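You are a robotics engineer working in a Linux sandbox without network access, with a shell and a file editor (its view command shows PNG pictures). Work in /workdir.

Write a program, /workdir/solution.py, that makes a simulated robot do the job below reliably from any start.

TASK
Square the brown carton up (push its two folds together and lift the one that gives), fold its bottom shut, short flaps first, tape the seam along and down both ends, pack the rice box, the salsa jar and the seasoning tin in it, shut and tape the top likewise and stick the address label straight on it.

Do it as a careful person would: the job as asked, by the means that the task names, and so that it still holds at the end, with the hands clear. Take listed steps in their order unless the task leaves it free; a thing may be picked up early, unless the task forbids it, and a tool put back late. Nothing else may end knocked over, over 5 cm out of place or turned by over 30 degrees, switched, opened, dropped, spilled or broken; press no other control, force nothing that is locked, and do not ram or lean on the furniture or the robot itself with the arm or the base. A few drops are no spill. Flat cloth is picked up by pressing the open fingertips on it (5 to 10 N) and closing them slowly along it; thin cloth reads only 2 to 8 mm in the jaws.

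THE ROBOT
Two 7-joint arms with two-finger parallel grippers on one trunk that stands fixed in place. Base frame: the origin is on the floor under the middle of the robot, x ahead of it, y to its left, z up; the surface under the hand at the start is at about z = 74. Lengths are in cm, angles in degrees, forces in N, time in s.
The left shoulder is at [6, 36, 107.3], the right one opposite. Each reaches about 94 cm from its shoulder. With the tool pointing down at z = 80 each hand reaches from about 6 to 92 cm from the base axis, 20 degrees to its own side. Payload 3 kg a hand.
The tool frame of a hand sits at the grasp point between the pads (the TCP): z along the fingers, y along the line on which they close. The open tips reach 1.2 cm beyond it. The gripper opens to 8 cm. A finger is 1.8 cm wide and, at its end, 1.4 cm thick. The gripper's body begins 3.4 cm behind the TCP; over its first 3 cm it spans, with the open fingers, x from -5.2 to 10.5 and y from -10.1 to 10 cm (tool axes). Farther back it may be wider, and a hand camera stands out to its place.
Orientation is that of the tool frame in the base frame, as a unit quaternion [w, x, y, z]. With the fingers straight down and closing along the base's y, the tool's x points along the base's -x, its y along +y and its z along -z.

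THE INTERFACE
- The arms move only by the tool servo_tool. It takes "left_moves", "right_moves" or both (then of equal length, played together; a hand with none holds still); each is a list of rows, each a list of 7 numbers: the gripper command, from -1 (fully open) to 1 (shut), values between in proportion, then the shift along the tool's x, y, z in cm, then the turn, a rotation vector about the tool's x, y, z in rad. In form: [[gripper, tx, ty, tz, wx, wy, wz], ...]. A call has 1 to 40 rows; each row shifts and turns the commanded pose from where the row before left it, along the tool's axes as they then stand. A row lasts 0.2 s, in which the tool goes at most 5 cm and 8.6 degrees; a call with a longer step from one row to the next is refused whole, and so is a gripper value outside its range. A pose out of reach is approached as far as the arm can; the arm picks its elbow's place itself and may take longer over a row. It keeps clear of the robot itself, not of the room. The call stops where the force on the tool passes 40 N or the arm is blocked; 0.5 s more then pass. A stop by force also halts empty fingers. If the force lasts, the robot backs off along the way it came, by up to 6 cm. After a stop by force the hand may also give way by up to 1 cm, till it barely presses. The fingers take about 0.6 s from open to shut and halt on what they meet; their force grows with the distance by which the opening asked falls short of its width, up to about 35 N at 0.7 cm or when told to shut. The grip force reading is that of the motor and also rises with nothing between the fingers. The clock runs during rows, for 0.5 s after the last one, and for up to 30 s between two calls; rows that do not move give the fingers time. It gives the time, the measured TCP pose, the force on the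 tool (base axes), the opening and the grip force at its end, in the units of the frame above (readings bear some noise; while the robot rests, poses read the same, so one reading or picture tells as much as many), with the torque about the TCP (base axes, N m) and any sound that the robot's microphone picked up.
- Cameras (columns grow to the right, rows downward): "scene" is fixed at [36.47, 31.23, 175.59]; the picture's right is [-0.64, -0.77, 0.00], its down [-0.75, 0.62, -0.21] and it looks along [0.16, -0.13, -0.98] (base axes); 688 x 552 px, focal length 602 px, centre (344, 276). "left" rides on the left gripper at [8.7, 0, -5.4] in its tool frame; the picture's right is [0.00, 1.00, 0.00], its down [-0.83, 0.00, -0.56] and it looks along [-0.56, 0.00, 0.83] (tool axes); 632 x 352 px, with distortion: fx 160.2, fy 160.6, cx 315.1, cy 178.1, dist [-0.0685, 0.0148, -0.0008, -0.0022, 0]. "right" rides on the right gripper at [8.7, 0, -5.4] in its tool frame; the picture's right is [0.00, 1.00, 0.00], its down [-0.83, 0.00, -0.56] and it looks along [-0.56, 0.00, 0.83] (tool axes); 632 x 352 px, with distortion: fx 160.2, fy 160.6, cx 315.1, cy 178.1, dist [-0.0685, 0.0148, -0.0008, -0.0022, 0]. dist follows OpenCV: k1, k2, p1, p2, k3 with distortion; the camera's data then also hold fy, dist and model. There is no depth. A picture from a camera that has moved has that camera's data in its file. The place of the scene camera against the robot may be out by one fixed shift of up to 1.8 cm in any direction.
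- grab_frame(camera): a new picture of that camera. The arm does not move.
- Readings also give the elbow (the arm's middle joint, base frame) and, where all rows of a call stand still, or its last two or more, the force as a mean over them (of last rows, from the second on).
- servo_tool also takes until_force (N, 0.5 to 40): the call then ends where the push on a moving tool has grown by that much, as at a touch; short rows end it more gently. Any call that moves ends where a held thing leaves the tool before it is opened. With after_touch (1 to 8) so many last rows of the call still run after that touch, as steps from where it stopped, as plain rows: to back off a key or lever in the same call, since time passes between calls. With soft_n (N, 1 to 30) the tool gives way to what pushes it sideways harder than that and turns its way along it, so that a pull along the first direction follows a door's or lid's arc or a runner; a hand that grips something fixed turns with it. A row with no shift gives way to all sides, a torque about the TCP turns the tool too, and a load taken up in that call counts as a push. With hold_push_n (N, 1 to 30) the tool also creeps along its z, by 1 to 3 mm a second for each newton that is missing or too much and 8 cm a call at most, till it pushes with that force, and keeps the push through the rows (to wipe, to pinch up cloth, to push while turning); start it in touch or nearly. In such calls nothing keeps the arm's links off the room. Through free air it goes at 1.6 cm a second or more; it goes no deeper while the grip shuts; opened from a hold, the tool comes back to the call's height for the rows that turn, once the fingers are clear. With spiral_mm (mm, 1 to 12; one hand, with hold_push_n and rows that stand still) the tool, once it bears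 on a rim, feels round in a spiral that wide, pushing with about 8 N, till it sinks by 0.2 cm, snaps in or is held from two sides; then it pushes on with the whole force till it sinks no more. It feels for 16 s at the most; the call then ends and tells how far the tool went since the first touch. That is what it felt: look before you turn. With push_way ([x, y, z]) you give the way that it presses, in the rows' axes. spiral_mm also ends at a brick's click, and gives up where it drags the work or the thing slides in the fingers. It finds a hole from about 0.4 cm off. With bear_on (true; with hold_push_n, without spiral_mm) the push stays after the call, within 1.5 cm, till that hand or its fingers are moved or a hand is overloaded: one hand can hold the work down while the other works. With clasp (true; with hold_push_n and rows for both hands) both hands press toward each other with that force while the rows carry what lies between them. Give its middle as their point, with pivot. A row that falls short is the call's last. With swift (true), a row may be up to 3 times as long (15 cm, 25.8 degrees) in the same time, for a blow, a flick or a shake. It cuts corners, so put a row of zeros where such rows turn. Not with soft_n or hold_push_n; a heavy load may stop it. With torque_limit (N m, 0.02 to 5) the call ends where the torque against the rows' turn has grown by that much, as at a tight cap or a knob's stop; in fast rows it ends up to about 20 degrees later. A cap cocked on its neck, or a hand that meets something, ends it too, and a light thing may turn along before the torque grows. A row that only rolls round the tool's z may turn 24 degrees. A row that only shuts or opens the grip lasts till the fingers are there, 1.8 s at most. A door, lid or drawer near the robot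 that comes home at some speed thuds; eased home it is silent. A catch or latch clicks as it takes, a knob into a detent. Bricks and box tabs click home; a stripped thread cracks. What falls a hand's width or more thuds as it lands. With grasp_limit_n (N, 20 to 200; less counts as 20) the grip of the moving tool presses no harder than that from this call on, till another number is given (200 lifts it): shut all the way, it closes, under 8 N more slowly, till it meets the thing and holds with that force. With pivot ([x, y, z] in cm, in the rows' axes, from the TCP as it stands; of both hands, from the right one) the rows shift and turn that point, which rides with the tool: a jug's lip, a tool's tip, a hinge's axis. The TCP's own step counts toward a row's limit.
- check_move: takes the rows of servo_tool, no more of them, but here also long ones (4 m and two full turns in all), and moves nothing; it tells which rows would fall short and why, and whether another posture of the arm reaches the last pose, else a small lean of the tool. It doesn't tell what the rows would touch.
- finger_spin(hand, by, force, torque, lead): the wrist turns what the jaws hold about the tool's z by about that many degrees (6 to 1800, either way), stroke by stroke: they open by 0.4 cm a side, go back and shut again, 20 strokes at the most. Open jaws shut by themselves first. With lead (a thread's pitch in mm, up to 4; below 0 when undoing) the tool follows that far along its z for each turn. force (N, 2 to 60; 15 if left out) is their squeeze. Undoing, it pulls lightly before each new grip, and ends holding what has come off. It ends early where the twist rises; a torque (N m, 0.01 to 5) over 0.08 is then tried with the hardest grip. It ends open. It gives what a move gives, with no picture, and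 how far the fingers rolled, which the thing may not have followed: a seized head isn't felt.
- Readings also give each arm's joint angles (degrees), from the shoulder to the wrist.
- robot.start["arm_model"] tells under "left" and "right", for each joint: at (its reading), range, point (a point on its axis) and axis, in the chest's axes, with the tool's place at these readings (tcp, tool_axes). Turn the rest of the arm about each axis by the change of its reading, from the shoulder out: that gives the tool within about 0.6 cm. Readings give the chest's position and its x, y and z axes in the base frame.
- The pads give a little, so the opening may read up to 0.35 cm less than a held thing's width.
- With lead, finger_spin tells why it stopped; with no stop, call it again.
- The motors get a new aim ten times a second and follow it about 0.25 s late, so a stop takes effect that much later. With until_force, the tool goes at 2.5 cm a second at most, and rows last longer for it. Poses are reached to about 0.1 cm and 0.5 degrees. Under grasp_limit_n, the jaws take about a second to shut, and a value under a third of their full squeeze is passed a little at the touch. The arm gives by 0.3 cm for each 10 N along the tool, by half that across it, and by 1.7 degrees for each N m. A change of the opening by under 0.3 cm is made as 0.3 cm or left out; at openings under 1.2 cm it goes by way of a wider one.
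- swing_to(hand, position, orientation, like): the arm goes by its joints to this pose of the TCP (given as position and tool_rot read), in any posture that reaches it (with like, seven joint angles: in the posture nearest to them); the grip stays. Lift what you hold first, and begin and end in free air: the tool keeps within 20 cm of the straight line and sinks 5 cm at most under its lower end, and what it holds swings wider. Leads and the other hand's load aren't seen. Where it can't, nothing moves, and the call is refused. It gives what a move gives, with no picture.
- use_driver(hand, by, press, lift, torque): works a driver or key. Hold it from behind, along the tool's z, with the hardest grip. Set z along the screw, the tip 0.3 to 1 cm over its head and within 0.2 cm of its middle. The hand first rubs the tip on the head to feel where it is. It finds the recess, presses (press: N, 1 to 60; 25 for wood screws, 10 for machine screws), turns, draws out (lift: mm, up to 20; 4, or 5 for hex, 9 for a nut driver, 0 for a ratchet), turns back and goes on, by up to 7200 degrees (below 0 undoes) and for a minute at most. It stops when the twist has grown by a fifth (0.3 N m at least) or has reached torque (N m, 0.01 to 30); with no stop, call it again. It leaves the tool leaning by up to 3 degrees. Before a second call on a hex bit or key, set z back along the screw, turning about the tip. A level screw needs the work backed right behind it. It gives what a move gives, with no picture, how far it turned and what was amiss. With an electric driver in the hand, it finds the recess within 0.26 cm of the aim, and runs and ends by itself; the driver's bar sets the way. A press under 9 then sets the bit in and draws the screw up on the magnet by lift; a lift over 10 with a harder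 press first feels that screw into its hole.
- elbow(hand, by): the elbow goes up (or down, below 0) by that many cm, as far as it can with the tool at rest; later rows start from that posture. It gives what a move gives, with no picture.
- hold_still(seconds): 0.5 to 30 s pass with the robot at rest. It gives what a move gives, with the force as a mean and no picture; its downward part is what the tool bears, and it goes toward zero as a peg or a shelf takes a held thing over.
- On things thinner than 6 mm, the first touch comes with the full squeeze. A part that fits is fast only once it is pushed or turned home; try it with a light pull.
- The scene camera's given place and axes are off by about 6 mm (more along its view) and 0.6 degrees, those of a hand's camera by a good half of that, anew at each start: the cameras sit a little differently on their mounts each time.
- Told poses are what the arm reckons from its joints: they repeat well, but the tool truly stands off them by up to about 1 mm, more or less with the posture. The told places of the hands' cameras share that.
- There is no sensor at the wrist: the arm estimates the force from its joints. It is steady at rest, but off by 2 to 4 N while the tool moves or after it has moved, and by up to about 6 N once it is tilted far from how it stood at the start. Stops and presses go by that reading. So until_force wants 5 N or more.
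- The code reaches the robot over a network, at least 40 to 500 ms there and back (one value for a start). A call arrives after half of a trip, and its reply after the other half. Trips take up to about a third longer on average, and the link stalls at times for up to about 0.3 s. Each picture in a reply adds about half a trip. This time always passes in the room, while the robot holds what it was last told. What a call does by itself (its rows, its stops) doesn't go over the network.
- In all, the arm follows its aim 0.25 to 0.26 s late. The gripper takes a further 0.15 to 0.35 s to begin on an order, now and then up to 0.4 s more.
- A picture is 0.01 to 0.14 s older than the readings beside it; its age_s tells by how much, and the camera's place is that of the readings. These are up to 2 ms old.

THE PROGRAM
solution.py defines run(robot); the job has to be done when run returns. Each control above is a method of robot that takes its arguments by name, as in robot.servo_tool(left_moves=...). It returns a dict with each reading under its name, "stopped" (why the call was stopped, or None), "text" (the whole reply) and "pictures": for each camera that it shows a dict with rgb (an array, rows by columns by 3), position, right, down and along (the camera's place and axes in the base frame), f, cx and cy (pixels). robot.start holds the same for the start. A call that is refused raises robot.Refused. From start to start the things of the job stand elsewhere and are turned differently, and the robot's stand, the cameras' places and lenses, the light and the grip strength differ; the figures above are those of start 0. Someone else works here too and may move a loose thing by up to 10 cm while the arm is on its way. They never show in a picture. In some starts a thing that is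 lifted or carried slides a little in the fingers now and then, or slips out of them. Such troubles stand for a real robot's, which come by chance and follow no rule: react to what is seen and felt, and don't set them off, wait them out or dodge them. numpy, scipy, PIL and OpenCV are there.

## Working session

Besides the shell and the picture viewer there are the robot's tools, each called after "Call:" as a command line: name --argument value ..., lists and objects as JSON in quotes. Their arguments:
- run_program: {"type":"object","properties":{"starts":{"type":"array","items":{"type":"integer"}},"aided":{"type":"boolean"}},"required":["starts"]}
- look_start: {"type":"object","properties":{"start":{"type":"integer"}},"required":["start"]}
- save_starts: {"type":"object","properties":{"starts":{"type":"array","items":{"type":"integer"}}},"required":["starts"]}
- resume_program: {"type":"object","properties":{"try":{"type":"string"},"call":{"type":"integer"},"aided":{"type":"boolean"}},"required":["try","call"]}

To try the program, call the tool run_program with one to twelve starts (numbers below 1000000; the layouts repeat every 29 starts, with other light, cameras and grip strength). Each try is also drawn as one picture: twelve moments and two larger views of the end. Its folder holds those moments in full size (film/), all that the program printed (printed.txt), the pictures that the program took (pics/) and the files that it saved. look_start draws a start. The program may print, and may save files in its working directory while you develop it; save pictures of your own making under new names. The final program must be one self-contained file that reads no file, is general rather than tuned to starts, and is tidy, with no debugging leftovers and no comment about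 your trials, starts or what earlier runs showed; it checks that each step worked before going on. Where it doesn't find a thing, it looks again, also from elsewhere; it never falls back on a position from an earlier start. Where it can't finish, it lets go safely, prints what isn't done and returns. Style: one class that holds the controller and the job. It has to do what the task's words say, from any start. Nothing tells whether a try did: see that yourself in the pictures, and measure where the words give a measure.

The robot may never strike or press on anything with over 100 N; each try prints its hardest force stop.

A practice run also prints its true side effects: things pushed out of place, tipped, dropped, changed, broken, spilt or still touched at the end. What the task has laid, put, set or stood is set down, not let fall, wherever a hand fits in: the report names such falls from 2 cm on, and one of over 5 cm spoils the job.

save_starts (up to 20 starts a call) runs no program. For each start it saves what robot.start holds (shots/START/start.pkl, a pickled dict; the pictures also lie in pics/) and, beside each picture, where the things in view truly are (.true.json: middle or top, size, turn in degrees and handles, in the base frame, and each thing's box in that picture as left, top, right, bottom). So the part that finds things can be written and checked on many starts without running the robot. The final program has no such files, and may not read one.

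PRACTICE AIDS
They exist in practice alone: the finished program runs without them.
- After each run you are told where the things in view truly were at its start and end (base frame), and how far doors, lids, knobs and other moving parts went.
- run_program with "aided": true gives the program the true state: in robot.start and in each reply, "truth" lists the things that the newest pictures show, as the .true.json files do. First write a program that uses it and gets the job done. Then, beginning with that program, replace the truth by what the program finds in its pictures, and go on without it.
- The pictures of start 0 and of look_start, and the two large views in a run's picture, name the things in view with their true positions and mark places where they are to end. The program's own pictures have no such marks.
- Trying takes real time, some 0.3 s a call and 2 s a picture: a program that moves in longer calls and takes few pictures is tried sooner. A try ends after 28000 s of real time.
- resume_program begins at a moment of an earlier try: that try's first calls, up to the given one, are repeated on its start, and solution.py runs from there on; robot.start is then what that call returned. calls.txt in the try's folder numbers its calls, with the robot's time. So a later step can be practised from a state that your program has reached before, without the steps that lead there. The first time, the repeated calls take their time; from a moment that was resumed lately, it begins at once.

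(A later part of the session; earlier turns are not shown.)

```bash
cd /workdir; cat src/c_motion.py
```

```text
class Packer:
    """The controller of the two arms, and the job."""

    def __init__(self, robot):
        self.robot = robot
        self.reading = robot.start
        self.sounds = []
        self.arms = {hand: self.arm_model(hand) for hand in HANDS}
        self.aim = {hand: self.pose(hand) for hand in HANDS}
        self.opening = {hand: OPEN for hand in HANDS}
        self.load = {hand: () for hand in HANDS}
        self.mounts = {hand: mount_error(robot.start["pictures"][hand], self.pose(hand)) for hand in HANDS}
        self.state = "flat"     # the model that the carton now has
        self.places = {}        # of the things that stand on the table
        self.fallen = {}        # the models of goods that have fallen over
        self.table = AHEAD
        self.held = None
        self.home = None        # where the gun belongs
        self.peeler = None      # the hand that took the label, and its camera's side
        self.label = None       # where the label was seen on the carton
        self.filled = 0         # the area that the packed goods show
        self.shunned = {hand: [] for hand in HANDS}
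        self.troubles = RuntimeError, robot.Refused

    # Readings

    def note(self, reply):
        if "left_position" in reply:
            self.reading = reply
        self.sounds += [line for line in reply.get("text", "").splitlines() if line.startswith("heard")]
        return reply

    def pose(self, hand):
        pose = shift(*self.reading[hand + "_position"])
        pose[:3, :3] = Rotation.from_quat(np.roll(self.reading[hand + "_tool_rot"], -1)).as_matrix()
        return pose

    def force(self, hand):
        return np.array(self.reading[hand + "_force"])

    def width(self, hand):
        return self.reading[hand + "_grip_width"]

    def joints(self, hand):
        return np.array(self.reading[hand + "_joint angles"], float)

    # Kinematics, for many postures at once

    def arm_model(self, hand):
        start = self.robot.start
        model = start["arm_model"][hand]
        chest = shift(*start["chest position"])
        chest[:3, :3] = np.array(start["chest axes"]).T
        tool = shift(*model["tcp"])
        tool[:3, :3] = Rotation.from_matrix(np.array(model["tool_axes"]).T).as_matrix()
        axes = np.array(model["axis"]) @ chest[:3, :3].T
        axes /= np.linalg.norm(axes, axis=1, keepdims=True)
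        return {"zero": np.array(model["at"]), "range": np.array(model["range"]).T, "axes": axes,
                "points": apply(chest, model["point"]), "tool": chest @ tool,
                "cross": np.cross(np.eye(3), axes[:, None])}

    def forward(self, hand, postures):
        """The tool's poses, and a point on each joint's axis and that axis."""
        arm = self.arms[hand]
        angles = (postures - arm["zero"])[:, :, None, None]
        steps = np.eye(3) + sin(angles) * arm["cross"] + (1 - cos(angles)) * (arm["cross"] @ arm["cross"])
        link = np.tile(np.eye(4), (len(postures), 1, 1))
        points, axes = np.empty((2, len(postures), 7, 3))
        for i in range(7):
            points[:, i] = link[:, :3, :3] @ arm["points"][i] + link[:, :3, 3]
            axes[:, i] = link[:, :3, :3] @ arm["axes"][i]
            link[:, :3, :3] = link[:, :3, :3] @ steps[:, i]
            link[:, :3, 3] = points[:, i] - link[:, :3, :3] @ arm["points"][i]
        return link @ arm["tool"], points, axes

    def inverse(self, hand, postures, goal, rounds=4):
        """Move the postures to a pose by the least turn of the joints, as the robot does."""
        (low, high), free = self.arms[hand]["range"], 1
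        for left in range(rounds, -1, -1):
            tool, points, axes = self.forward(hand, postures)
            spin = Rotation.from_matrix(goal[..., :3, :3] @ tool[:, :3, :3].transpose(0, 2, 1)).as_rotvec()
            error = np.c_[(goal[..., :3, 3] - tool[:, :3, 3]) / 100, spin]
            miss = np.linalg.norm(error, axis=1)
            if not left or miss.max() < 1e-3:
                return postures, miss
            slopes = jacobian(tool, points, axes) * free
            square = slopes.transpose(0, 2, 1) @ slopes + 1e-4 * np.eye(6)
            change = (slopes @ np.linalg.solve(square, error[..., None]))[..., 0]
            change *= np.minimum(1, 0.4 / (np.abs(change).max(1, keepdims=True) + 1e-9))
            postures = postures + np.degrees(change)
            free = np.where((postures < low) | (postures > high), 0.05, 1)[:, :, None]
            postures = np.clip(postures, low, high)

    def sweep(self, hand, starts, ends):
        """The postures and the tool's poses along swings from starts to ends."""
        postures = np.linspace(starts, ends, 7, axis=-2)
        return postures, self.forward(hand, postures.reshape(-1, 7))[0].reshape(*postures.shape[:-1], 4, 4)

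    def routes(self, hand, starts, ends, halvings=3):
        """The postures to swing through from starts to ends, so that the tool keeps near the straight line."""
        if not halvings:
            return np.stack([starts, ends], 1)
        postures, tools = self.sweep(hand, starts, ends)
        astray = stray(tools) > 0.6
        tools[:, 3, :3, 3] = tools[:, ::6, :3, 3].mean(1)
        middles = np.where(astray[:, None], self.inverse(hand, postures[:, 3], tools[:, 3], 10)[0], postures[:, 3])
        return np.concatenate([self.routes(hand, starts, middles, halvings - 1)[:, :-1],
                               self.routes(hand, middles, ends, halvings - 1)], 1)

    def arm_balls(self, hand, postures):
        """Balls that fill an arm from the shoulder to the wrist; the forearm bulges to one side."""
        tool, points, axes = self.forward(hand, postures.reshape(-1, 7))
        shoulder, elbow, wrist = points[:, 1], points[:, 3], points[:, 4]
        upper, fore, bulge = (-SIDE[hand] * axes[:, i] for i in (2, 4, 5))
        balls = [(shoulder + upper * length, 7.5) for length in (-10, 0, 12, 24)]
        balls += [(elbow + axes[:, 3] * out, 6.3) for out in (-5, 5)]
        balls += [(wrist - fore * back + bulge * out, radius) for back, out, radius in (
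            (27, 0, 6.2), (19, 3, 5.8), (13, 8, 3.8), (7, 9, 3.8), (0, 7, 5.2), (0, 0, 5.2))]
        balls += [(tool[:, :3, 3] - tool[:, :3, 2] * back, 4.7) for back in (17, 24)]
        balls = np.stack([np.c_[centre, np.full(len(centre), radius)] for centre, radius in balls], 1)
        return balls.reshape(postures.shape[:-1] + balls.shape[1:])

    def robot_balls(self, hand):
        return np.r_[self.arm_balls(hand, self.joints(hand)), hand_balls(self.pose(hand), self.width(hand), self.load[hand])]

    # Planning

    def model(self, name):
        return self.state if name == "carton" else self.fallen.get(name, name)

    def others(self, *names):
        """The models and places of all things but the named ones."""
        return {self.model(name): place for name, place in self.places.items() if name not in names}

    def obstacles(self, *names):
        return blocks_of(self.others(*names))

    def seeds(self, hand, pose):
        """A spread of postures that reach a pose."""
        postures = np.random.default_rng(0).uniform((-100, -60, -100, 40, -130, -20, -170),
                                                    (100, 70, 100, 160, 130, 160, 100), (90, 7))
        postures, miss = self.inverse(hand, postures, pose, 25)
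        postures = postures[miss < 3e-3]
        return postures[np.unique(np.round(postures / 20), axis=0, return_index=True)[1]]

    def rate(self, hand, postures, way, blocks):
        """Follow a filled way from each posture; give the costs and the joints along it."""
        track, worst = [], np.zeros(len(postures))
        for pose in way:
            postures, miss = self.inverse(hand, postures, pose)
            track.append(postures)
            worst = np.maximum(worst, miss)
        track = np.stack(track, 1)
        low, high = self.arms[hand]["range"]
        margin = np.minimum(track - low, high - track)
        margin[..., 3] = np.minimum(track[..., 3] - 26, 180 - track[..., 3])
        arm = self.arm_balls(hand, track)
        balls = arm[:, :, 4:]
        gap = np.minimum(clearance(balls, blocks), balls[..., 2] - balls[..., 3] - TABLE)
        cost = sum(3 * (np.clip(1 - margin / wanted, 0, None) ** 2).sum(-1) for wanted in (22, 10))
        cost += crowding(gap.min(-1), 3)
        cost += crowding(np.linalg.norm((arm[:, :, 2] - arm[:, :, 8])[..., :3], axis=-1) - 18.3, 4)     # forearm to upper arm
        ease = np.linalg.svd(jacobian(*self.forward(hand, track.reshape(-1, 7))), compute_uv=False)[:, -1]
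        cost += crowding(ease.reshape(cost.shape) - 0.04, 0.06)     # near a singularity the force reading is wrong
        cost += 0.5 * (np.clip(36 - SIDE[hand] * balls[:, :, :2, 1].mean(-1), 0, None) / 30) ** 2
        cost += 0.5 * (np.clip(130 - balls[:, :, :2, 2].mean(-1), 0, None) / 25) ** 2
        cost += (np.clip(15 - track[..., 5], 0, None) / 12) ** 2        # a straight wrist spins round
        cost[:, [0, -1]] += (np.clip(np.abs(track[:, [0, -1], 4]) - 115, 0, None) / 8) ** 2     # a twisted one cannot swing
        for posture in self.shunned[hand]:
            cost += 3 * np.exp(-(np.abs(track - posture).max(-1) / 20) ** 2)
        return cost.max(1) + np.where(worst > 5e-3, UNFIT + 100 * worst, 0), track

    def gate(self, hand, pose):
        """The pose above all things from which a hand comes to a pose, drawn in if that is too far out."""
        pose = at_height(pose, max(HIGH, pose[2, 3]))
        out = pose[:3, 3] - 27 * pose[:3, 2] - self.arms[hand]["points"][1]
        spare = np.sqrt(max(66 ** 2 - out[2] ** 2, 0)) / np.hypot(*out[:2])
        return shift(*out[:2] * min(spare - 1, 0)) @ pose

    def postures(self, hand, way, blocks, transit):
        """The postures in which to begin a way: (cost, joints along the way, straight there)."""
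        seeds = self.seeds(hand, way[0])
        if not len(seeds):
            return []
        penalty = np.zeros(len(seeds))
        if transit:
            here, others = self.gate(hand, self.aim[hand]), self.obstacles()
            now = self.inverse(hand, self.joints(hand)[None], here, 8)[0]
            routes = self.routes(hand, now + 0 * seeds, seeds)
            sweep, tools = self.sweep(hand, routes[:, :-1], routes[:, 1:])
            balls = np.concatenate([hand_balls(tools, OPEN, self.load[hand]), self.arm_balls(hand, sweep)[..., 4:, :]], -2)
            gap = np.minimum(clearance(balls, others), balls[..., 2] - balls[..., 3] - TABLE - 8).min((1, 2, 3))
            penalty = 0.5 + np.abs(np.diff(routes, axis=1)).max(2).sum(1) / 300 + crowding(gap, 4) / 2
            penalty += 3 * stray(tools).max(1) ** 4
            lead = stretch({hand: [here, way[0]]}, 5, 12)[hand]
            cost, track = self.rate(hand, now, lead, others)
            cost += crowding(clearance(hand_balls(lead, OPEN, self.load[hand]), others).min(), 1)
            seeds, penalty = np.r_[track[:, -1], seeds], np.r_[np.maximum(cost - 2.5, 0), penalty]
        cost, track = self.rate(hand, seeds, way, blocks)
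        cost += penalty
        return [(cost[i], track[i], transit and i == 0) for i in np.argsort(cost) if cost[i] < UNFIT]

    def plans(self, ways, blocks, transit=True):
        """The arms' postures for ways played together, best first: (cost, {hand: option})."""
        ways = stretch({hand: [self.gate(hand, way[0]), *way] for hand, way in ways.items()}, 6, 14)
        options = [[(*option, self.arm_balls(hand, option[1])[:, 2:]) for option in self.postures(hand, way, blocks, transit)]
                   for hand, way in ways.items()]
        resting = [self.robot_balls(hand)[None] for hand in HANDS if transit and hand not in ways]
        gates = [hand_balls(way[:1], OPEN, self.load[hand]) for hand, way in ways.items()]
        near = crowding(apart(*gates) - 1.5, 3) if len(gates) > 1 else 0
        queue = sorted((near + sum(option[0] for option in choice), index, False, choice)
                       for index, choice in enumerate(itertools.product(*options)))
        while queue and queue[0][0] < UNFIT:
            cost, index, whole, choice = heapq.heappop(queue)
            bodies = [option[3] for option in choice] + resting
            if whole or len(bodies) == 1:
                yield cost, {hand: option[1:3] for hand, option in zip(ways, choice)}
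            else:
                heapq.heappush(queue, (cost + crowding(apart(*bodies) - 2.5, 5), index, True, choice))

    def effort(self, ways, blocks, transit=False):
        return next(self.plans(ways, blocks, transit), [UNFIT])[0]

    # Motion

    def rows(self, ways, rest=0):
        rows = {}
        for hand, way in ways.items():
            steps = np.linalg.inv(way[:-1]) @ way[1:]
            steps = np.c_[steps[:, :3, 3], Rotation.from_matrix(steps[:, :3, :3]).as_rotvec()]
            steps = np.r_[steps, np.zeros((rest, 6))]
            rows[hand + "_moves"] = np.c_[np.full(len(steps), 1 - 2 * self.opening[hand] / OPEN), steps].tolist()
        return rows

    def in_reach(self, ways):
        """Ask the robot whether it can follow the ways from its present postures."""
        count = len(next(iter(ways.values())))
        kept = np.unique(np.linspace(0, count - 1, 40).round().astype(int))
        rows = self.rows({hand: np.array([self.aim[hand], *np.array(way)[kept]]) for hand, way in ways.items()})
        misses = re.findall(r"short by ([\d.]+) cm and ([\d.]+) deg", self.robot.check_move(**rows)["text"])
        return all(float(length) < 0.5 and float(angle) < 3 for length, angle in misses)

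    def move(self, ways, step=4.0, angle=8.0, rest=0, jolts=0, **options):
        """Play ways from the commanded poses on, a step in 0.2 s, going on after so many stops by force."""
        ways = stretch({hand: [self.aim[hand], *way] for hand, way in ways.items()}, step, angle)
        rows = self.rows(ways, rest)
        for first in range(0, len(next(iter(rows.values()))), 40):
            part = {name: moves[first:first + 40] for name, moves in rows.items()}
            stopped = self.note(self.robot.servo_tool(**part, **options))["stopped"]
            if stopped:
                break
        for hand, way in ways.items():
            off, give = np.linalg.inv(way[-1]) @ self.pose(hand), 1 + np.linalg.norm(self.force(hand)) / 12
            if not stopped and (np.linalg.norm(off[:3, 3]) > give or np.trace(off[:3, :3]) < 1 + 2 * cos(6)):
                stopped = f"the {hand} hand fell short"
        for hand, way in ways.items():
            self.aim[hand] = self.pose(hand) if stopped else way[-1]
        row = re.search(r"row (\d+).*force", stopped or "")
        if row and jolts:
            left = {hand: way[min(first + int(row[1]), len(way) - 1):] for hand, way in ways.items()}
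            return self.move(left, step / 2, angle, rest, jolts - 1)
        if stopped and "until_force" not in options:
            raise RuntimeError(stopped)
        return stopped

    def go(self, hand, *way, **options):
        return self.move({hand: way}, **options)

    def play(self, script, pose=shift(z=TABLE), offset=(0, 0, 0)):
        """Play a script in the frame of a pose, with the right hand's way shifted by an offset."""
        poses = {"left": pose, "right": shift(*offset) @ pose}
        for step, pairs in script:
            here = [np.linalg.inv(poses[hand]) @ self.aim[hand] for hand in HANDS]
            ways = ways_of([(step, [here, *pairs])], np.eye(4))
            self.move({hand: poses[hand] @ way[1:] for hand, way in ways.items()}, step, 7, rest=2, jolts=1)

    def feel(self, hand, direction, force, enough=bool):
        """Go on in small steps until the hand pushes with a force, or until it is enough otherwise."""
        free = self.force(hand)
        for _ in range(22):
            self.go(hand, shift(*0.2 * direction) @ self.aim[hand], rest=1)
            if (free - self.force(hand)) @ direction > force or enough():
                return
        raise RuntimeError(f"the {hand} hand feels nothing")

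    def grip(self, opening, *hands):
        self.opening.update({hand: min(opening, OPEN) for hand in hands})
        self.move({hand: [self.aim[hand]] for hand in hands}, rest=4, jolts=1)

    def rise(self, *hands):
        low = {hand: [self.gate(hand, self.aim[hand])] for hand in hands if self.aim[hand][2, 3] < HIGH - 0.5}
        if low:
            self.move(low)

    def enter(self, ways, blocks, detour=True):
        """Bring the hands high above the beginnings of their ways, in postures that suit the ways."""
        self.rise(*ways)
        refusal = "it is out of reach"
        gates = {hand: self.gate(hand, way[0]) for hand, way in ways.items()}
        for _, chosen in list(itertools.islice(self.plans(ways, blocks), 12)):
            try:
                for hand, (track, straight) in chosen.items():
                    if not straight:
                        self.swing(hand, gates[hand], track[0])
                self.move({hand: [gates[hand]] for hand in ways})
                if self.in_reach(ways):
                    return
            except self.troubles as error:
                refusal = str(error)
                if "force" in refusal or "held thing" in refusal:
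                    raise
        if not detour:
            raise RuntimeError(refusal)
        for hand in ways:
            self.park(hand)
        self.enter(ways, blocks, detour=False)

    def park(self, hand):
        self.enter({hand: [shift(36, 42 * SIDE[hand], HIGH + 3) @ pointing(-Z, -X)]}, self.obstacles(), detour=False)

    def enter_alone(self, hand, way, opening, blocks):
        self.park(OTHER[hand])
        self.opening[hand] = min(opening, OPEN)
        self.enter({hand: way}, blocks)

    def enter_best(self, ways, opening):
        """Bring either hand to the beginning of that one of some ways near the carton which suits it best."""
        blocks = self.obstacles("carton")
        hand, way = min(itertools.product(HANDS, ways), key=lambda pair: self.effort(dict([pair]), blocks))
        self.enter_alone(hand, way, opening, blocks)
        self.go(hand, way[0], rest=1)
        return hand, way

    def swing(self, hand, pose, posture):
        """Go to a pose by the joints, stopping where the route bends."""
        route = self.routes(hand, self.joints(hand)[None], posture[None])[0]
        stops = route[1:-1][np.abs(np.diff(route, 2, axis=0)).max(1) > 0.1]
        for pose, posture in (*zip(self.forward(hand, stops)[0], stops), (pose, posture)):
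            reply = self.note(self.robot.swing_to(
                hand=hand, position=pose[:3, 3].tolist(), like=posture.tolist(),
                orientation=np.roll(Rotation.from_matrix(pose[:3, :3]).as_quat(), 1).tolist()))
            self.aim[hand] = self.pose(hand) if reply["stopped"] else pose
            if reply["stopped"]:
                raise RuntimeError(reply["stopped"])
```

```bash
cd /workdir; sed -n 1,300p src/d_job.py
```

```text
    # Seeing

    def snap(self, hand):
        picture = self.note(self.robot.grab_frame(camera=hand))["pictures"][hand]
        view = make_view(picture, self.pose(hand)[:3, :3] @ self.mounts[hand])
        view = unhidden(view, np.concatenate([self.robot_balls(each) for each in HANDS]))
        return balanced(view, self.others(), self.table)

    def look(self, centre, height=HIGH):
        """The views of both hands, from left and right above a point."""
        centre = centre[:2] * min(1, 70 / np.linalg.norm(centre[:2]))
        above = frame((*centre, np.degrees(np.arctan2(centre[1], centre[0])) / 2), height)
        self.opening.update({hand: OPEN for hand in HANDS if not len(self.load[hand])})
        poses = {hand: above @ shift(-2.5, 20 * SIDE[hand]) @ turn(Y, 10) @ pointing(-Z, -X) for hand in HANDS}
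        self.enter({hand: [self.gate(hand, pose)] for hand, pose in poses.items()}, self.obstacles())
        return [self.snap(hand) for hand in HANDS]

    def track(self, views, name, least=SEEN):
        """Bring a thing's place up to date if the views show it well enough, and tell whether they do."""
        model, old = self.model(name), self.places[name]
        place, merit = fit(views, model, [old])
        if merit < WELL_SEEN:
            found = search(views, model, old, 22, self.others(name), self.table)
            if found[1] > max(merit + 0.1, FAIRLY_SEEN):
                place, merit = found
        if merit > least:
            period = 360 if model in ("gun", "label", "leaflet", "jar lying", "tin lying") else 180
            self.places[name] = np.array([*place[:2], old[2] + wrap(place[2] - old[2], period)])
        return merit > least

    def still_there(self, hands, name):
        """Look at a thing from where the hands are, and tell whether it is where it was."""
        before = self.places[name]
        seen = self.track([self.snap(hand) for hand in hands], name)
        return seen and np.linalg.norm((self.places[name] - before) * (1, 1, 0.05 * (self.model(name) != "jar"))) < 1.5

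    def seek(self, names, centre, views):
        """Find things, looking from further places until each is seen well, and give the last views."""
        merits = {}
        for offset in GLANCES:
            views = views[-2:] + self.look(centre[:2] + offset)
            for name in names:
                if merits.get(name, 0) < WELL_SEEN:
                    place, merit = search(views, self.model(name), centre + offset, 62, self.others(name), self.table)
                    if merit > merits.get(name, SEEN):
                        self.places[name], merits[name] = place, merit
            if len(merits) == len(names) and min(merits.values()) > FAIRLY_SEEN:
                break
        missing = [name for name in names if name not in merits and name != "leaflet"]
        if missing:
            raise RuntimeError("not found: " + ", ".join(missing))
        return views[-2:]

    def survey(self):
        """Find the carton, then the table's near edge, the other things and the other edges."""
        self.places, self.table = {}, AHEAD
        first = self.seek(["carton"], np.array([55, 5]), [])
        self.table = beside(self.places["carton"])
        views = self.look(self.places["carton"])
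        self.track(views, "carton")
        self.places["carton"][2] = wrap(self.places["carton"][2] + flat_turn(views, self.places["carton"]))
        first = [balanced(view, self.others(), self.table) for view in first]
        self.table = table_of(views, self.others())[:1]
        self.seek(THINGS, self.places["carton"][:2], first)
        self.table = table_of(views, self.others())

    def identify(self, views, name, centre, radius):
        """Look for a thing that may have fallen over, and tell whether the views show it."""
        found = {model: search(views, model, centre, radius, self.others(name), self.table)
                 for model in MODELS if model.startswith(name)}
        model = max(found, key=lambda each: found[each][1])
        self.places.pop(name, None)
        if found[model][1] > FAIRLY_SEEN:
            self.places[name], self.fallen[name] = found[model][0], model
        return name in self.places

    def find(self, name):
        """A thing's place; if it has got lost, look all over the table."""
        centres = self.places["carton"][:2] + GLANCES
        if name in self.places or any(self.identify(self.look(centre, HIGH + 4), name, centre, 62) for centre in centres):
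            return self.places[name]
        raise RuntimeError(f"the {name} is lost")

    def inspect(self, *states):
        """Look at the carton, and take the one of these states that it shows best."""
        height = max(HIGH, TABLE + 18 + max(bounds(state)[1][2] for state in states))
        for offset in GLANCES:
            views = self.look(self.places["carton"][:2] + offset, height)
            self.state = max(states, key=lambda state: fit(views, state, [self.places["carton"]])[1])
            if self.track(views, "carton"):
                for name in THINGS[1:]:
                    if name in self.places:
                        self.track(views, name, WELL_SEEN)
                return views
        raise RuntimeError("the carton is not as it should be")

    # Choosing where to work

    def support(self, points):
        """How far the outermost of some points lies inside the table's edge."""
        return -(np.asarray(points)[..., :2] @ self.table[:, :2].T + self.table[:, 2]).max()

    def spots(self):
        """Places for the carton on the table, each with a first cost."""
        start, corners = self.places["carton"], box(both_ways(LONG), both_ways(WIDE), (0,))
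        for place in box(range(40, 73, 2), range(-40, 31, 2), range(-48, 37, 6)):
            support = self.support(apply(frame(place), corners))
            if support > -3:
                yield place, (np.linalg.norm((place - start)[:2]) / 25 + abs(place[2] - start[2]) / 100
                              + (max(2 - support, 0) / 3) ** 2 + ((place[2] - 0.4 * (place[1] - 10)) / 14) ** 2)

    def too_near(self, place):
        """The goods that a hand could not pick up beside the carton at a place."""
        room = [block(frame(place), (-25, -20, -1), (25, 20, 1))]
        return {name for name in GOODS if name in self.places and clearance(np.array([*self.places[name][:2], TABLE, 0]), room) < 0}

    def in_the_way(self, pose, task):
        return {name for name in GOODS if name in self.places and name not in task.without
                and clearance(placed(pose, task.balls), blocks_of({self.model(name): self.places[name]})).min() < 0.6}

    def costs(self, penalty, place, tasks, carrying):
        """Rate a place step by step, for tasks in the carton's frame and for carrying it there."""
        shoulders = np.array([self.arms[hand]["points"][1] for hand in HANDS])
        reach = np.concatenate([np.linalg.norm(apply(frame(place), task.wrists[hand]) - shoulder, axis=1)
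                                for task in tasks for hand, shoulder in zip(HANDS, shoulders)])
        yield penalty + (max(reach.max() - 70, 0) / 3) ** 2 + (max(27 - reach.min(), 0) / 2) ** 2
        aside = self.too_near(place)
        cost = 3 * len(aside)
        for index, (pose, task) in enumerate(stages(place, tasks, carrying), 1):
            blocking = self.in_the_way(pose, task) - aside
            aside |= blocking
            balls, blocks = placed(pose, task.balls), self.obstacles("carton", *task.without, *aside)
            cost += 3 * len(blocking) + crowding(clearance(balls, blocks).min(), 1.5)
            cost += crowding((np.linalg.norm(balls[:, :2] - shoulders[:, None, :2], axis=-1) - balls[:, 3]).min() - 11, 4)
            if index >= len(tasks) or cost >= UNFIT:
                yield cost
                cost = 0
        for pose, task in reversed(list(stages(place, tasks, carrying))):
            cost = self.effort(ways_of(task.script, pose), self.obstacles("carton", *task.without, *aside))
            yield cost / 2 + (cost / 3) ** 2

    def settle(self, *groups):
        """Choose among options (penalty, place, tasks, carrying), take goods out of the way, and carry the carton there."""
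        _, place, tasks, carrying = self.choose(*(((option, self.costs(*option)) for option in group) for group in groups))
        chosen = list(stages(place, tasks, carrying))
        for name in sorted(self.too_near(place).union(*(self.in_the_way(*stage) for stage in chosen))):
            self.set_aside(name, place, np.concatenate([placed(pose, task.balls) for pose, task in chosen]))
        if carrying:
            self.carry(carrying().script, place)
        return tasks

    def choose(self, *groups):
        """The best option of the first group that has one."""
        for options in groups:
            choice = cheapest(options)
            if choice is not None:
                return choice
        raise RuntimeError("there is no room for it within reach")

    # The carton

    def approach(self, script, pose=shift(z=TABLE)):
        """Play the first move of a script, which brings the hands near the carton."""
        self.enter(ways_of(script, pose), self.obstacles("carton"))
        self.play(script[:1], pose)
        place = self.places["carton"]
        if self.state == "flat" and not self.still_there(HANDS, "carton"):
            raise RuntimeError("the carton has been moved")
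        self.places["carton"] = place       # it was measured better from above

    def perform(self, scripts, opening=OPEN):
        """Play that one of some scripts which suits the carton's place best."""
        pose, blocks = frame(self.places["carton"]), self.obstacles("carton")
        script = min(scripts, key=lambda each: self.effort(ways_of(each, pose), blocks, True))
        self.opening = {hand: opening for hand in HANDS}
        self.approach(script, pose)
        self.play(script[1:], pose)

    def carry(self, script, end):
        """Play a script that clasps the carton, if both hands then feel it between them."""
        self.opening = {hand: OPEN for hand in HANDS}
        self.approach(script)
        self.play(script[1:2])
        free = self.force("left") - self.force("right")
        self.play(script[2:3])
        across = (self.aim["left"] - self.aim["right"])[:3, 3]
        if (self.force("left") - self.force("right") - free) @ across < 4 * np.linalg.norm(across):
            self.play(script[1::-1])
            raise RuntimeError("the hands do not feel the carton")
        try:
            self.play(script[3:-2])
        except RuntimeError:
            ways = ways_of(script[:-2])
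            done = np.argmin([np.linalg.norm(pose - self.aim["left"]) for pose in ways["left"]])
            self.move({hand: way[done::-1] for hand, way in ways.items()}, 1, 5, jolts=2)
            raise
        self.places["carton"] = np.array(end)
        self.play(script[-2:])

    def square(self):
        start, zero = self.places["carton"], np.zeros(3)
        tasks = {lean: [task_of(squaring(lean)), task_of(turning(SQUARED, SQUARED, 1))] for lean in (0, 12)}
        stays = [(lean / 12, start, tasks[lean], None) for lean in tasks]

        def slides():
            clasps = sorted((sum(self.costs(abs(offset) / 7, start, [task_of(sliding(zero, zero, bearing, offset, 0))], None)),
                             bearing, offset) for bearing in (0, 90, 180) for offset in (0, -7, 7))
            for (end, cost), (extra, *clasp), delay in itertools.product(self.spots(), clasps[:4], (0, 0.5)):
                if extra < UNFIT and (delay == 0 or abs(end[2] - start[2]) > 30):
                    yield cost + extra / 4, end, tasks[12], partial(carrying_task, sliding, "flat", start, end, *clasp, delay)

        script = self.settle(stays, slides())[0].script
        self.inspect("flat")
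        self.perform([script], 4)

    def make_way(self, task):
        """Shove the standing carton until its place suits a task."""
        height = UPRIGHT if self.state == "top folded" else UPTURNED
        for _ in range(3):
            start = self.places["carton"]
            self.settle([(0, start, [task], None)],
                        ((cost, end, [task], partial(carrying_task, shoving, self.state, start, end, height))
                         for end, cost in self.spots()))
            if self.places["carton"] is start:
                return
            self.inspect(self.state)

    def roll(self, quarter, choices):
        """Roll the carton by a quarter turn, to a place that suits one of some lists of tasks."""
        on_the_spot = turning(np.zeros(3), np.zeros(3), quarter)
        if sum(self.costs(0, self.places["carton"], [task_of(on_the_spot[:4])], None)) >= UNFIT:
            self.make_way(task_of(on_the_spot))
        self.settle((cost, end, tasks, partial(carrying_task, turning, self.state, self.places["carton"], end, quarter))
                    for end, cost in self.spots() for tasks in choices)

    def upturn(self):
        tape = task_of(sum(taping(UPTURNED), []), ["gun"], GUN_BALLS)
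        onward = task_of(turning(np.zeros(3), np.zeros(3), 2))
        self.roll(1, [[onward, task_of(script), tape] for script in either_way(folding_bottom())])

    def turn_over(self):
        tape = task_of(sum(taping(UPRIGHT), []), ["gun", *GOODS], GUN_BALLS)
        last = task_of(turning(np.zeros(3), np.zeros(3), 3))
        self.roll(2 if self.state == "bottom taped" else 3,
                  [[last, task_of(spread), task_of(fold, GOODS), tape]
                   for fold, spread in zip(either_way(folding_top()), either_way(spreading()))])

    # The gun and the goods

    def grasp_options(self, name, hands, onward=None, leans=(0,)):
        """The options (hand, grasp, width, opening) of taking a thing, rated also for the way onward."""
        pose, blocks = frame(self.places[name]), self.obstacles(name)

        def grasp_costs(cost, hand, grasp, width, opening):
            way = stretch({hand: [shift(z=6) @ pose @ grasp, pose @ grasp]}, 1, 10)[hand]
            yield cost + np.linalg.norm(pose[:3, 3] - self.arms[hand]["points"][1]) / 15
            yield sum(crowding(gap + 0.5, 1.7) for gap in (clearance(hand_balls(way, opening), blocks).min(), (opening - width) / 2))
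            yield self.effort({hand: way[[0, -1]]}, blocks)
            yield self.effort({hand: onward(grasp, width)}, self.obstacles(name, "carton")) if onward else 0

        for hand, (cost, grasp, width), room in itertools.product(hands, grasps(self.model(name), leans), (2.4, 1.4, 0.7)):
            option = hand, grasp, width, min(width + room, OPEN)
            yield option, grasp_costs(cost, *option)

    def pick(self, name, *how):
        """Take a thing up in the way that suits best."""
        for _ in range(6):
            hand, grasp, width, opening = self.choose(self.grasp_options(name, *how))
            pose = frame(self.places[name]) @ grasp
            self.enter_alone(hand, [shift(z=8) @ pose, pose], opening, self.obstacles(name))
            if self.close_in(hand, name, grasp):
                self.grip(0, hand)
                if abs(self.width(hand) - width) < 0.6:
                    self.held = Held(hand, name, self.places.pop(name), grasp, width)
                    self.load[hand] = GUN_BALLS if name == "gun" else placed(np.linalg.inv(grasp), lattice(*bounds(self.model(name))))
                    self.go(hand, shift(z=2) @ self.aim[hand], step=1, rest=1)
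                    self.go(hand, shift(z=9) @ self.aim[hand], step=2)
                    return self.held
                self.grip(opening, hand)
            self.go(hand, at_height(self.aim[hand], TABLE + 24))
            self.identify([self.snap(hand)], name, self.places[name], 22)
            self.find(name)
        raise RuntimeError(f"the {name} could not be grasped")

    def close_in(self, hand, name, grasp):
        """Lower the open hand round a thing, looking twice on the way. False if it is no longer there."""
        top = TABLE + bounds(self.model(name))[1][2] + TIP
        self.go(hand, at_height(frame(self.places[name]) @ grasp, top + 6), step=3, rest=1)
        if not self.still_there([hand], name):
            return False
        pose = frame(self.places[name]) @ grasp
        self.go(hand, at_height(pose, top + 1), step=3, rest=1)
        return self.still_there([hand], name) and not self.go(hand, pose, step=0.5, until_force=8)

    def holding(self):
        return self.width(self.held.hand) > self.held.width - 0.6

    def release(self):
        """Note that the hand is empty, and give what it held."""
```

```bash
cd /workdir; sed -n 300,600p src/d_job.py
```

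```text
        """Note that the hand is empty, and give what it held."""
        held, self.held = self.held, None
        self.load[held.hand] = ()
        return held

    def set_down(self, pose, room, untried=False):
        """Bring the held thing above a pose of the hand, lower it until it stands, and let go."""
        hand, name, _, _, width = self.held
        above = shift(z=12 if name == "gun" else 20) @ pose
        self.enter({hand: [above, pose]}, self.obstacles("carton"))
        self.go(hand, above)
        if not self.holding():
            raise RuntimeError(f"the {name} has slipped out")
        self.go(hand, shift(z=2.5) @ pose, step=2.5, rest=2)
        if self.go(hand, shift(z=-0.4 - untried) @ pose, step=0.3, until_force=7):
            self.go(hand, shift(z=0.15) @ self.aim[hand])
        elif untried:
            self.table = np.r_[self.table, around(self.others(), 0)]
            raise RuntimeError(f"there is no table under the {name}")
        self.grip(width + room, hand)
        self.release()
        self.go(hand, self.aim[hand] @ shift(z=-3), step=1)
        self.go(hand, shift(z=12) @ self.aim[hand])

    def put_back(self):
        name, place = self.held.name, self.home if self.held.name == "gun" else self.held.place
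        self.set_down(frame(place) @ self.held.grasp, 2.4)
        self.places[name] = place

    def take_gun(self):
        """Pick up the gun. It belongs where it lay first, or where someone else has since moved it."""
        before = self.find("gun")
        place = self.pick("gun", ["right"]).place
        if self.home is None or np.linalg.norm((place - before)[:2]) > 3:
            self.home = place

    def gun_is_home(self):
        off = self.find("gun") - self.home
        return np.hypot(*off[:2]) < 3 and abs(wrap(off[2])) < 18

    def return_gun(self):
        if not self.gun_is_home():
            self.take_gun()
            self.put_back()
            self.inspect(self.state)

    def set_aside(self, name, work, swept):
        """Move one of the goods to a free place on the table that is within reach and well away from the work."""
        here, blocks, leans = self.places[name], self.obstacles(name), (0, 35, -35)
        size, swept = np.linalg.norm(bounds(self.model(name))[1][:2]), swept[swept[:, 2] < TABLE + 15]
        shoulders = {hand: self.arms[hand]["points"][1, :2] for hand in HANDS}
        packers = [hand for hand in HANDS if np.linalg.norm(shoulders[hand] - work[:2]) < 78]
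        hand = self.choose(*(self.grasp_options(name, hands, None, leans) for hands in (packers, HANDS)))[0]
        needed = [shoulders[each] for each in ([hand] if hand in packers else HANDS)]

        def spot_costs(place):
            reach = np.linalg.norm(place[:2] - needed, axis=1)
            yield (np.linalg.norm(place - here) / 30 + (max(42 - np.linalg.norm((place - work)[:2]), 0) / 6) ** 2
                   + (max(reach.max() - 64, 32 - reach.min(), 0) / 5) ** 2 + crowding(self.support(place) - size - 1, 4))
            room = np.array([(*place[:2], TABLE + 3, size + 2), (*place[:2], TABLE + 20, 11)])
            yield crowding(clearance(room, blocks).min(), 6)
            yield crowding((np.linalg.norm(swept[:, :2] - place[:2], axis=1) - swept[:, 3]).min() - size, 6)

        spots = [np.array([x, y, here[2]]) for x in range(24, 91, 2) for y in range(-80, 81, 2)]
        place = self.choose((spot, spot_costs(spot)) for spot in spots)
        held = self.pick(name, [hand], lambda grasp, _: [frame(place, z) @ grasp for z in (TABLE + 20, TABLE)], leans)
        self.set_down(frame(place) @ held.grasp, 2.4, untried=True)
        self.places[name] = place

    def tape(self, hinge):
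        parts = taping(hinge)
        self.make_way(task_of(sum(parts, []), ["gun"], GUN_BALLS))
        pose = frame(self.places["carton"])
        self.take_gun()
        self.opening["left"], straight = OPEN, self.width("right")
        self.enter(ways_of(sum(parts, []), pose), self.obstacles("carton"))
        if self.width("right") > straight + 0.08:
            raise RuntimeError("the gun has turned in the fingers")
        self.play(parts[0], pose)
        offset = np.zeros(3)
        for part, direction, give in zip(parts[1:], (-pose[:3, 0], -Z, pose[:3, 0]), (0.15, 0.08, 0.2)):
            self.bear(direction, give, first=part is parts[1])
            offset += direction * (((self.aim["right"] - pose @ part[0][1][0][1])[:3, 3] - offset) @ direction)
            if part is parts[-1]:       # turning in the fingers, the gun has lowered its roller
                offset[2] += 7 * (self.width("right") - straight)
            self.play(part, pose, offset)
        self.put_back()

    def bear(self, direction, give, first):
        """Press the roller on a face, until the turning gun has spread the fingers so far at most.

        At first, press only until tape unrolls.
        """
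        heard, width = len(self.sounds), self.width("right")
        self.feel("right", direction, 6.5, lambda: self.width("right") > width + give or (
            first and any("rip" in sound for sound in self.sounds[heard:])))

    def taped(self, before, state):
        """Tell by sight whether tape runs along the seam and down both ends."""
        views, pose, top = self.inspect(state, before), frame(self.places["carton"]), bounds(state)[1][2]
        self.state = before
        if not shows_tape(views, pose, [(x, top) for x in np.linspace(-10.5, 10.5, 15)]):
            return False
        for end in (-1, 1):
            hand, _ = self.enter_best([[pose @ shift(end * LONG, 0, top + 9) @ turn(Z, yaw) @ shift(4 * end) @ pointing(-Z, end * X)]
                                       for yaw in (0, -45, 45)], OPEN)
            if not shows_tape([self.snap(hand)], pose, [(end * (LONG + SKIN), top - down) for down in (2, 2.6, 3.2)]):
                return False
        self.state = state
        return True

    def pack(self, name):
        def onward(grasp, width):
            end = frame(self.places["carton"]) @ stowing(name, grasp, width)
            return [shift(z=20) @ end, end]

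        self.find(name)
        if cheapest(self.grasp_options(name, HANDS, onward)) is None:
            self.set_aside(name, self.places["carton"], placed(frame(self.places["carton"]), lattice(*bounds(self.state))))
        held = self.pick(name, HANDS, onward)
        self.set_down(onward(held.grasp, held.width)[1], 1.2)

    def packed(self, name):
        area = filling(self.inspect("spread"), frame(self.places["carton"]))
        if area < self.filled + 11:
            return False
        self.filled = area
        self.places.pop(name, None)
        return True

    # The label

    def peel_label(self):
        """Pinch the label by its overhang, and peel it off its feeder."""
        feeder, carton = frame(self.places["label"]), frame(self.places["carton"])

        def label_costs(hand, tilt, side):
            way, blocks = feeder @ peeling(tilt, side), self.obstacles("label")
            yield abs(tilt - 45) / 10 + crowding(clearance(hand_balls(way), blocks).min(), 1.5)
            yield self.effort({hand: way}, blocks)
            yield self.effort({hand: carton @ laying(side)}, self.obstacles("carton"))

        hand, tilt, side = self.choose((option, label_costs(*option))
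                                       for option in itertools.product(HANDS, (37, 45, 53), (1, -1)))
        way = feeder @ peeling(tilt, side)
        self.enter_alone(hand, way, 4.6, self.obstacles("label"))
        self.go(hand, way[0], rest=1)
        if not self.still_there([hand], "label"):
            raise RuntimeError("the label is not where it was")
        self.peeler = hand, side
        self.go(hand, way[1], step=1, rest=1)
        self.grip(1.4, hand)
        self.go(hand, way[2], step=0.4, jolts=1)
        self.load[hand] = [(0, 0, z, 3) for z in (4, 8)]
        self.grip(0, hand)
        self.go(hand, *way[3:], step=0.7, jolts=1)

    def stick_label(self):
        """Peel the label off, unless it hangs on a finger already, and lay it on the carton from its far end on."""
        if self.peeler is None or self.track(self.look(self.places["label"]), "label", FAIRLY_SEEN):
            self.peel_label()
        hand, side = self.peeler
        way = frame(self.places["carton"]) @ laying(side)
        self.enter_alone(hand, way, 0, self.obstacles("carton"))
        for _ in range(3):      # it may cling to the finger rather than to the carton
            self.grip(0, hand)
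            self.go(hand, way[0], rest=3)
            self.go(hand, *way[1:-3], step=0.4, rest=5)
            self.opening[hand], self.load[hand] = 1.4, ()
            self.go(hand, way[-3], rest=4)
            self.go(hand, *way[-2:], step=0.4)
            self.go(hand, shift(z=12) @ way[-1], rest=1)
            if self.labelled([self.snap(hand)]):
                return

    def labelled(self, views=None):
        """Whether the label is seen lying straight on the carton."""
        views = views or self.inspect("top taped")
        place = self.places["carton"]
        self.label, merit = fit(views, "stuck label", [(*(frame(place) @ LABEL_PLACE)[:2, 3], place[2])])
        return merit > WELL_SEEN and abs(wrap(self.label[2] - place[2], 180)) < 10

    def press_label(self):
        """Dab the label down all over; wiping would drag the carton along."""
        pose = frame(self.label, TABLE + UPRIGHT + SKIN + TIP)
        hand, way = self.enter_best([[pose @ shift(x, 0, 1) @ pointing(-Z, side * X) for x in np.linspace(4.6, -4.6, 5)]
                                     for side in (1, -1)], 0)
        for opening, spots in ((0, way), (4, way[::-1])):
            self.grip(opening, hand)
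            for spot in spots:
                self.go(hand, spot, shift(z=-0.6) @ spot, step=1, rest=1)
                self.feel(hand, -Z, 7)
                self.go(hand, spot, step=1)

    # The job

    def get_clear(self, hand):
        """Back off and rise. An arm that is folded up has to reach out before it can rise or swing."""
        self.aim[hand] = self.pose(hand)
        self.shunned[hand].append(self.joints(hand))
        out = (self.aim[hand][:3, 3] - self.arms[hand]["points"][1]) * (1, 1, 0)
        for length in (0, 7):
            with contextlib.suppress(*self.troubles):
                self.go(hand, shift(*length * out / np.linalg.norm(out)) @ self.aim[hand] @ shift(z=-2), step=1, jolts=2)
                self.rise(hand)
                if self.aim[hand][0, 3] < 33:
                    above = at_height(self.aim[hand], HIGH + 8)
                    self.go(hand, above, shift(42 - above[0, 3]) @ above)
                return

    def let_go(self):
        """After a mishap, get both hands clear, and put back what they hold or find what they have lost."""
        for _ in range(4):
            for hand in HANDS:
                self.get_clear(hand)
            with contextlib.suppress(*self.troubles):
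                if self.held and self.holding():
                    self.put_back()
                elif self.held:
                    self.find(self.release().name)
                return

    def attempt(self, step, worked):
        """Do a step until it is seen to have worked; give the last trouble if it never does."""
        self.shunned = {hand: [] for hand in HANDS}
        for _ in range(6):
            trouble = "it does not look done"
            for action in (step, worked, worked, worked):
                try:
                    done = action()
                except Exception as error:
                    done, trouble = None, str(error)
                    self.let_go()
                if self.held or (action is worked and done is not None):
                    break
            if done or done is None:
                break
        return None if done else trouble

    def became(self, before, after):
        self.inspect(after, before)
        return self.state == after

    def steps(self):
        """The steps of the job: what each is, how it is done, and how it is checked."""
        def perform(script):
            return partial(self.perform, either_way(script))

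        def became(*states):
            return partial(self.became, *states)

        return_gun = "put the tape gun back", self.return_gun, self.gun_is_home
        return [("find the things", self.survey, lambda: len(self.table) > 1 and "gun" in self.places),
                ("square the carton up", self.square, became("flat", "tall")),
                ("stand it on its top", self.upturn, became("tall", "tube")),
                ("fold its bottom", perform(folding_bottom()), became("tube", "bottom folded")),
                ("tape its bottom", partial(self.tape, UPTURNED), partial(self.taped, "bottom folded", "bottom taped")),
                return_gun,
                ("turn it on its side", self.turn_over, became("bottom taped", "on its side")),
                ("turn it upright", self.turn_over, became("on its side", "open")),
                ("spread its top flaps", perform(spreading()), became("open", "spread")),
                *((f"pack the {name}", partial(self.pack, name), partial(self.packed, name)) for name in GOODS),
                ("fold its top", perform(folding_top()), became("spread", "top folded")),
                ("tape its top", partial(self.tape, UPRIGHT), partial(self.taped, "top folded", "top taped")),
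                return_gun,
                ("lay the label on it", self.stick_label, self.labelled),
                ("press the label down", self.press_label, self.labelled)]

    def work(self):
        steps = self.steps()
        for index, (_, step, worked) in enumerate(steps):
            trouble = self.attempt(step, worked)
            if trouble:
                print(f"Not done ({trouble}):", "; ".join(what for what, _, _ in steps[index:]))
                return


def run(robot):
    Packer(robot).work()
```

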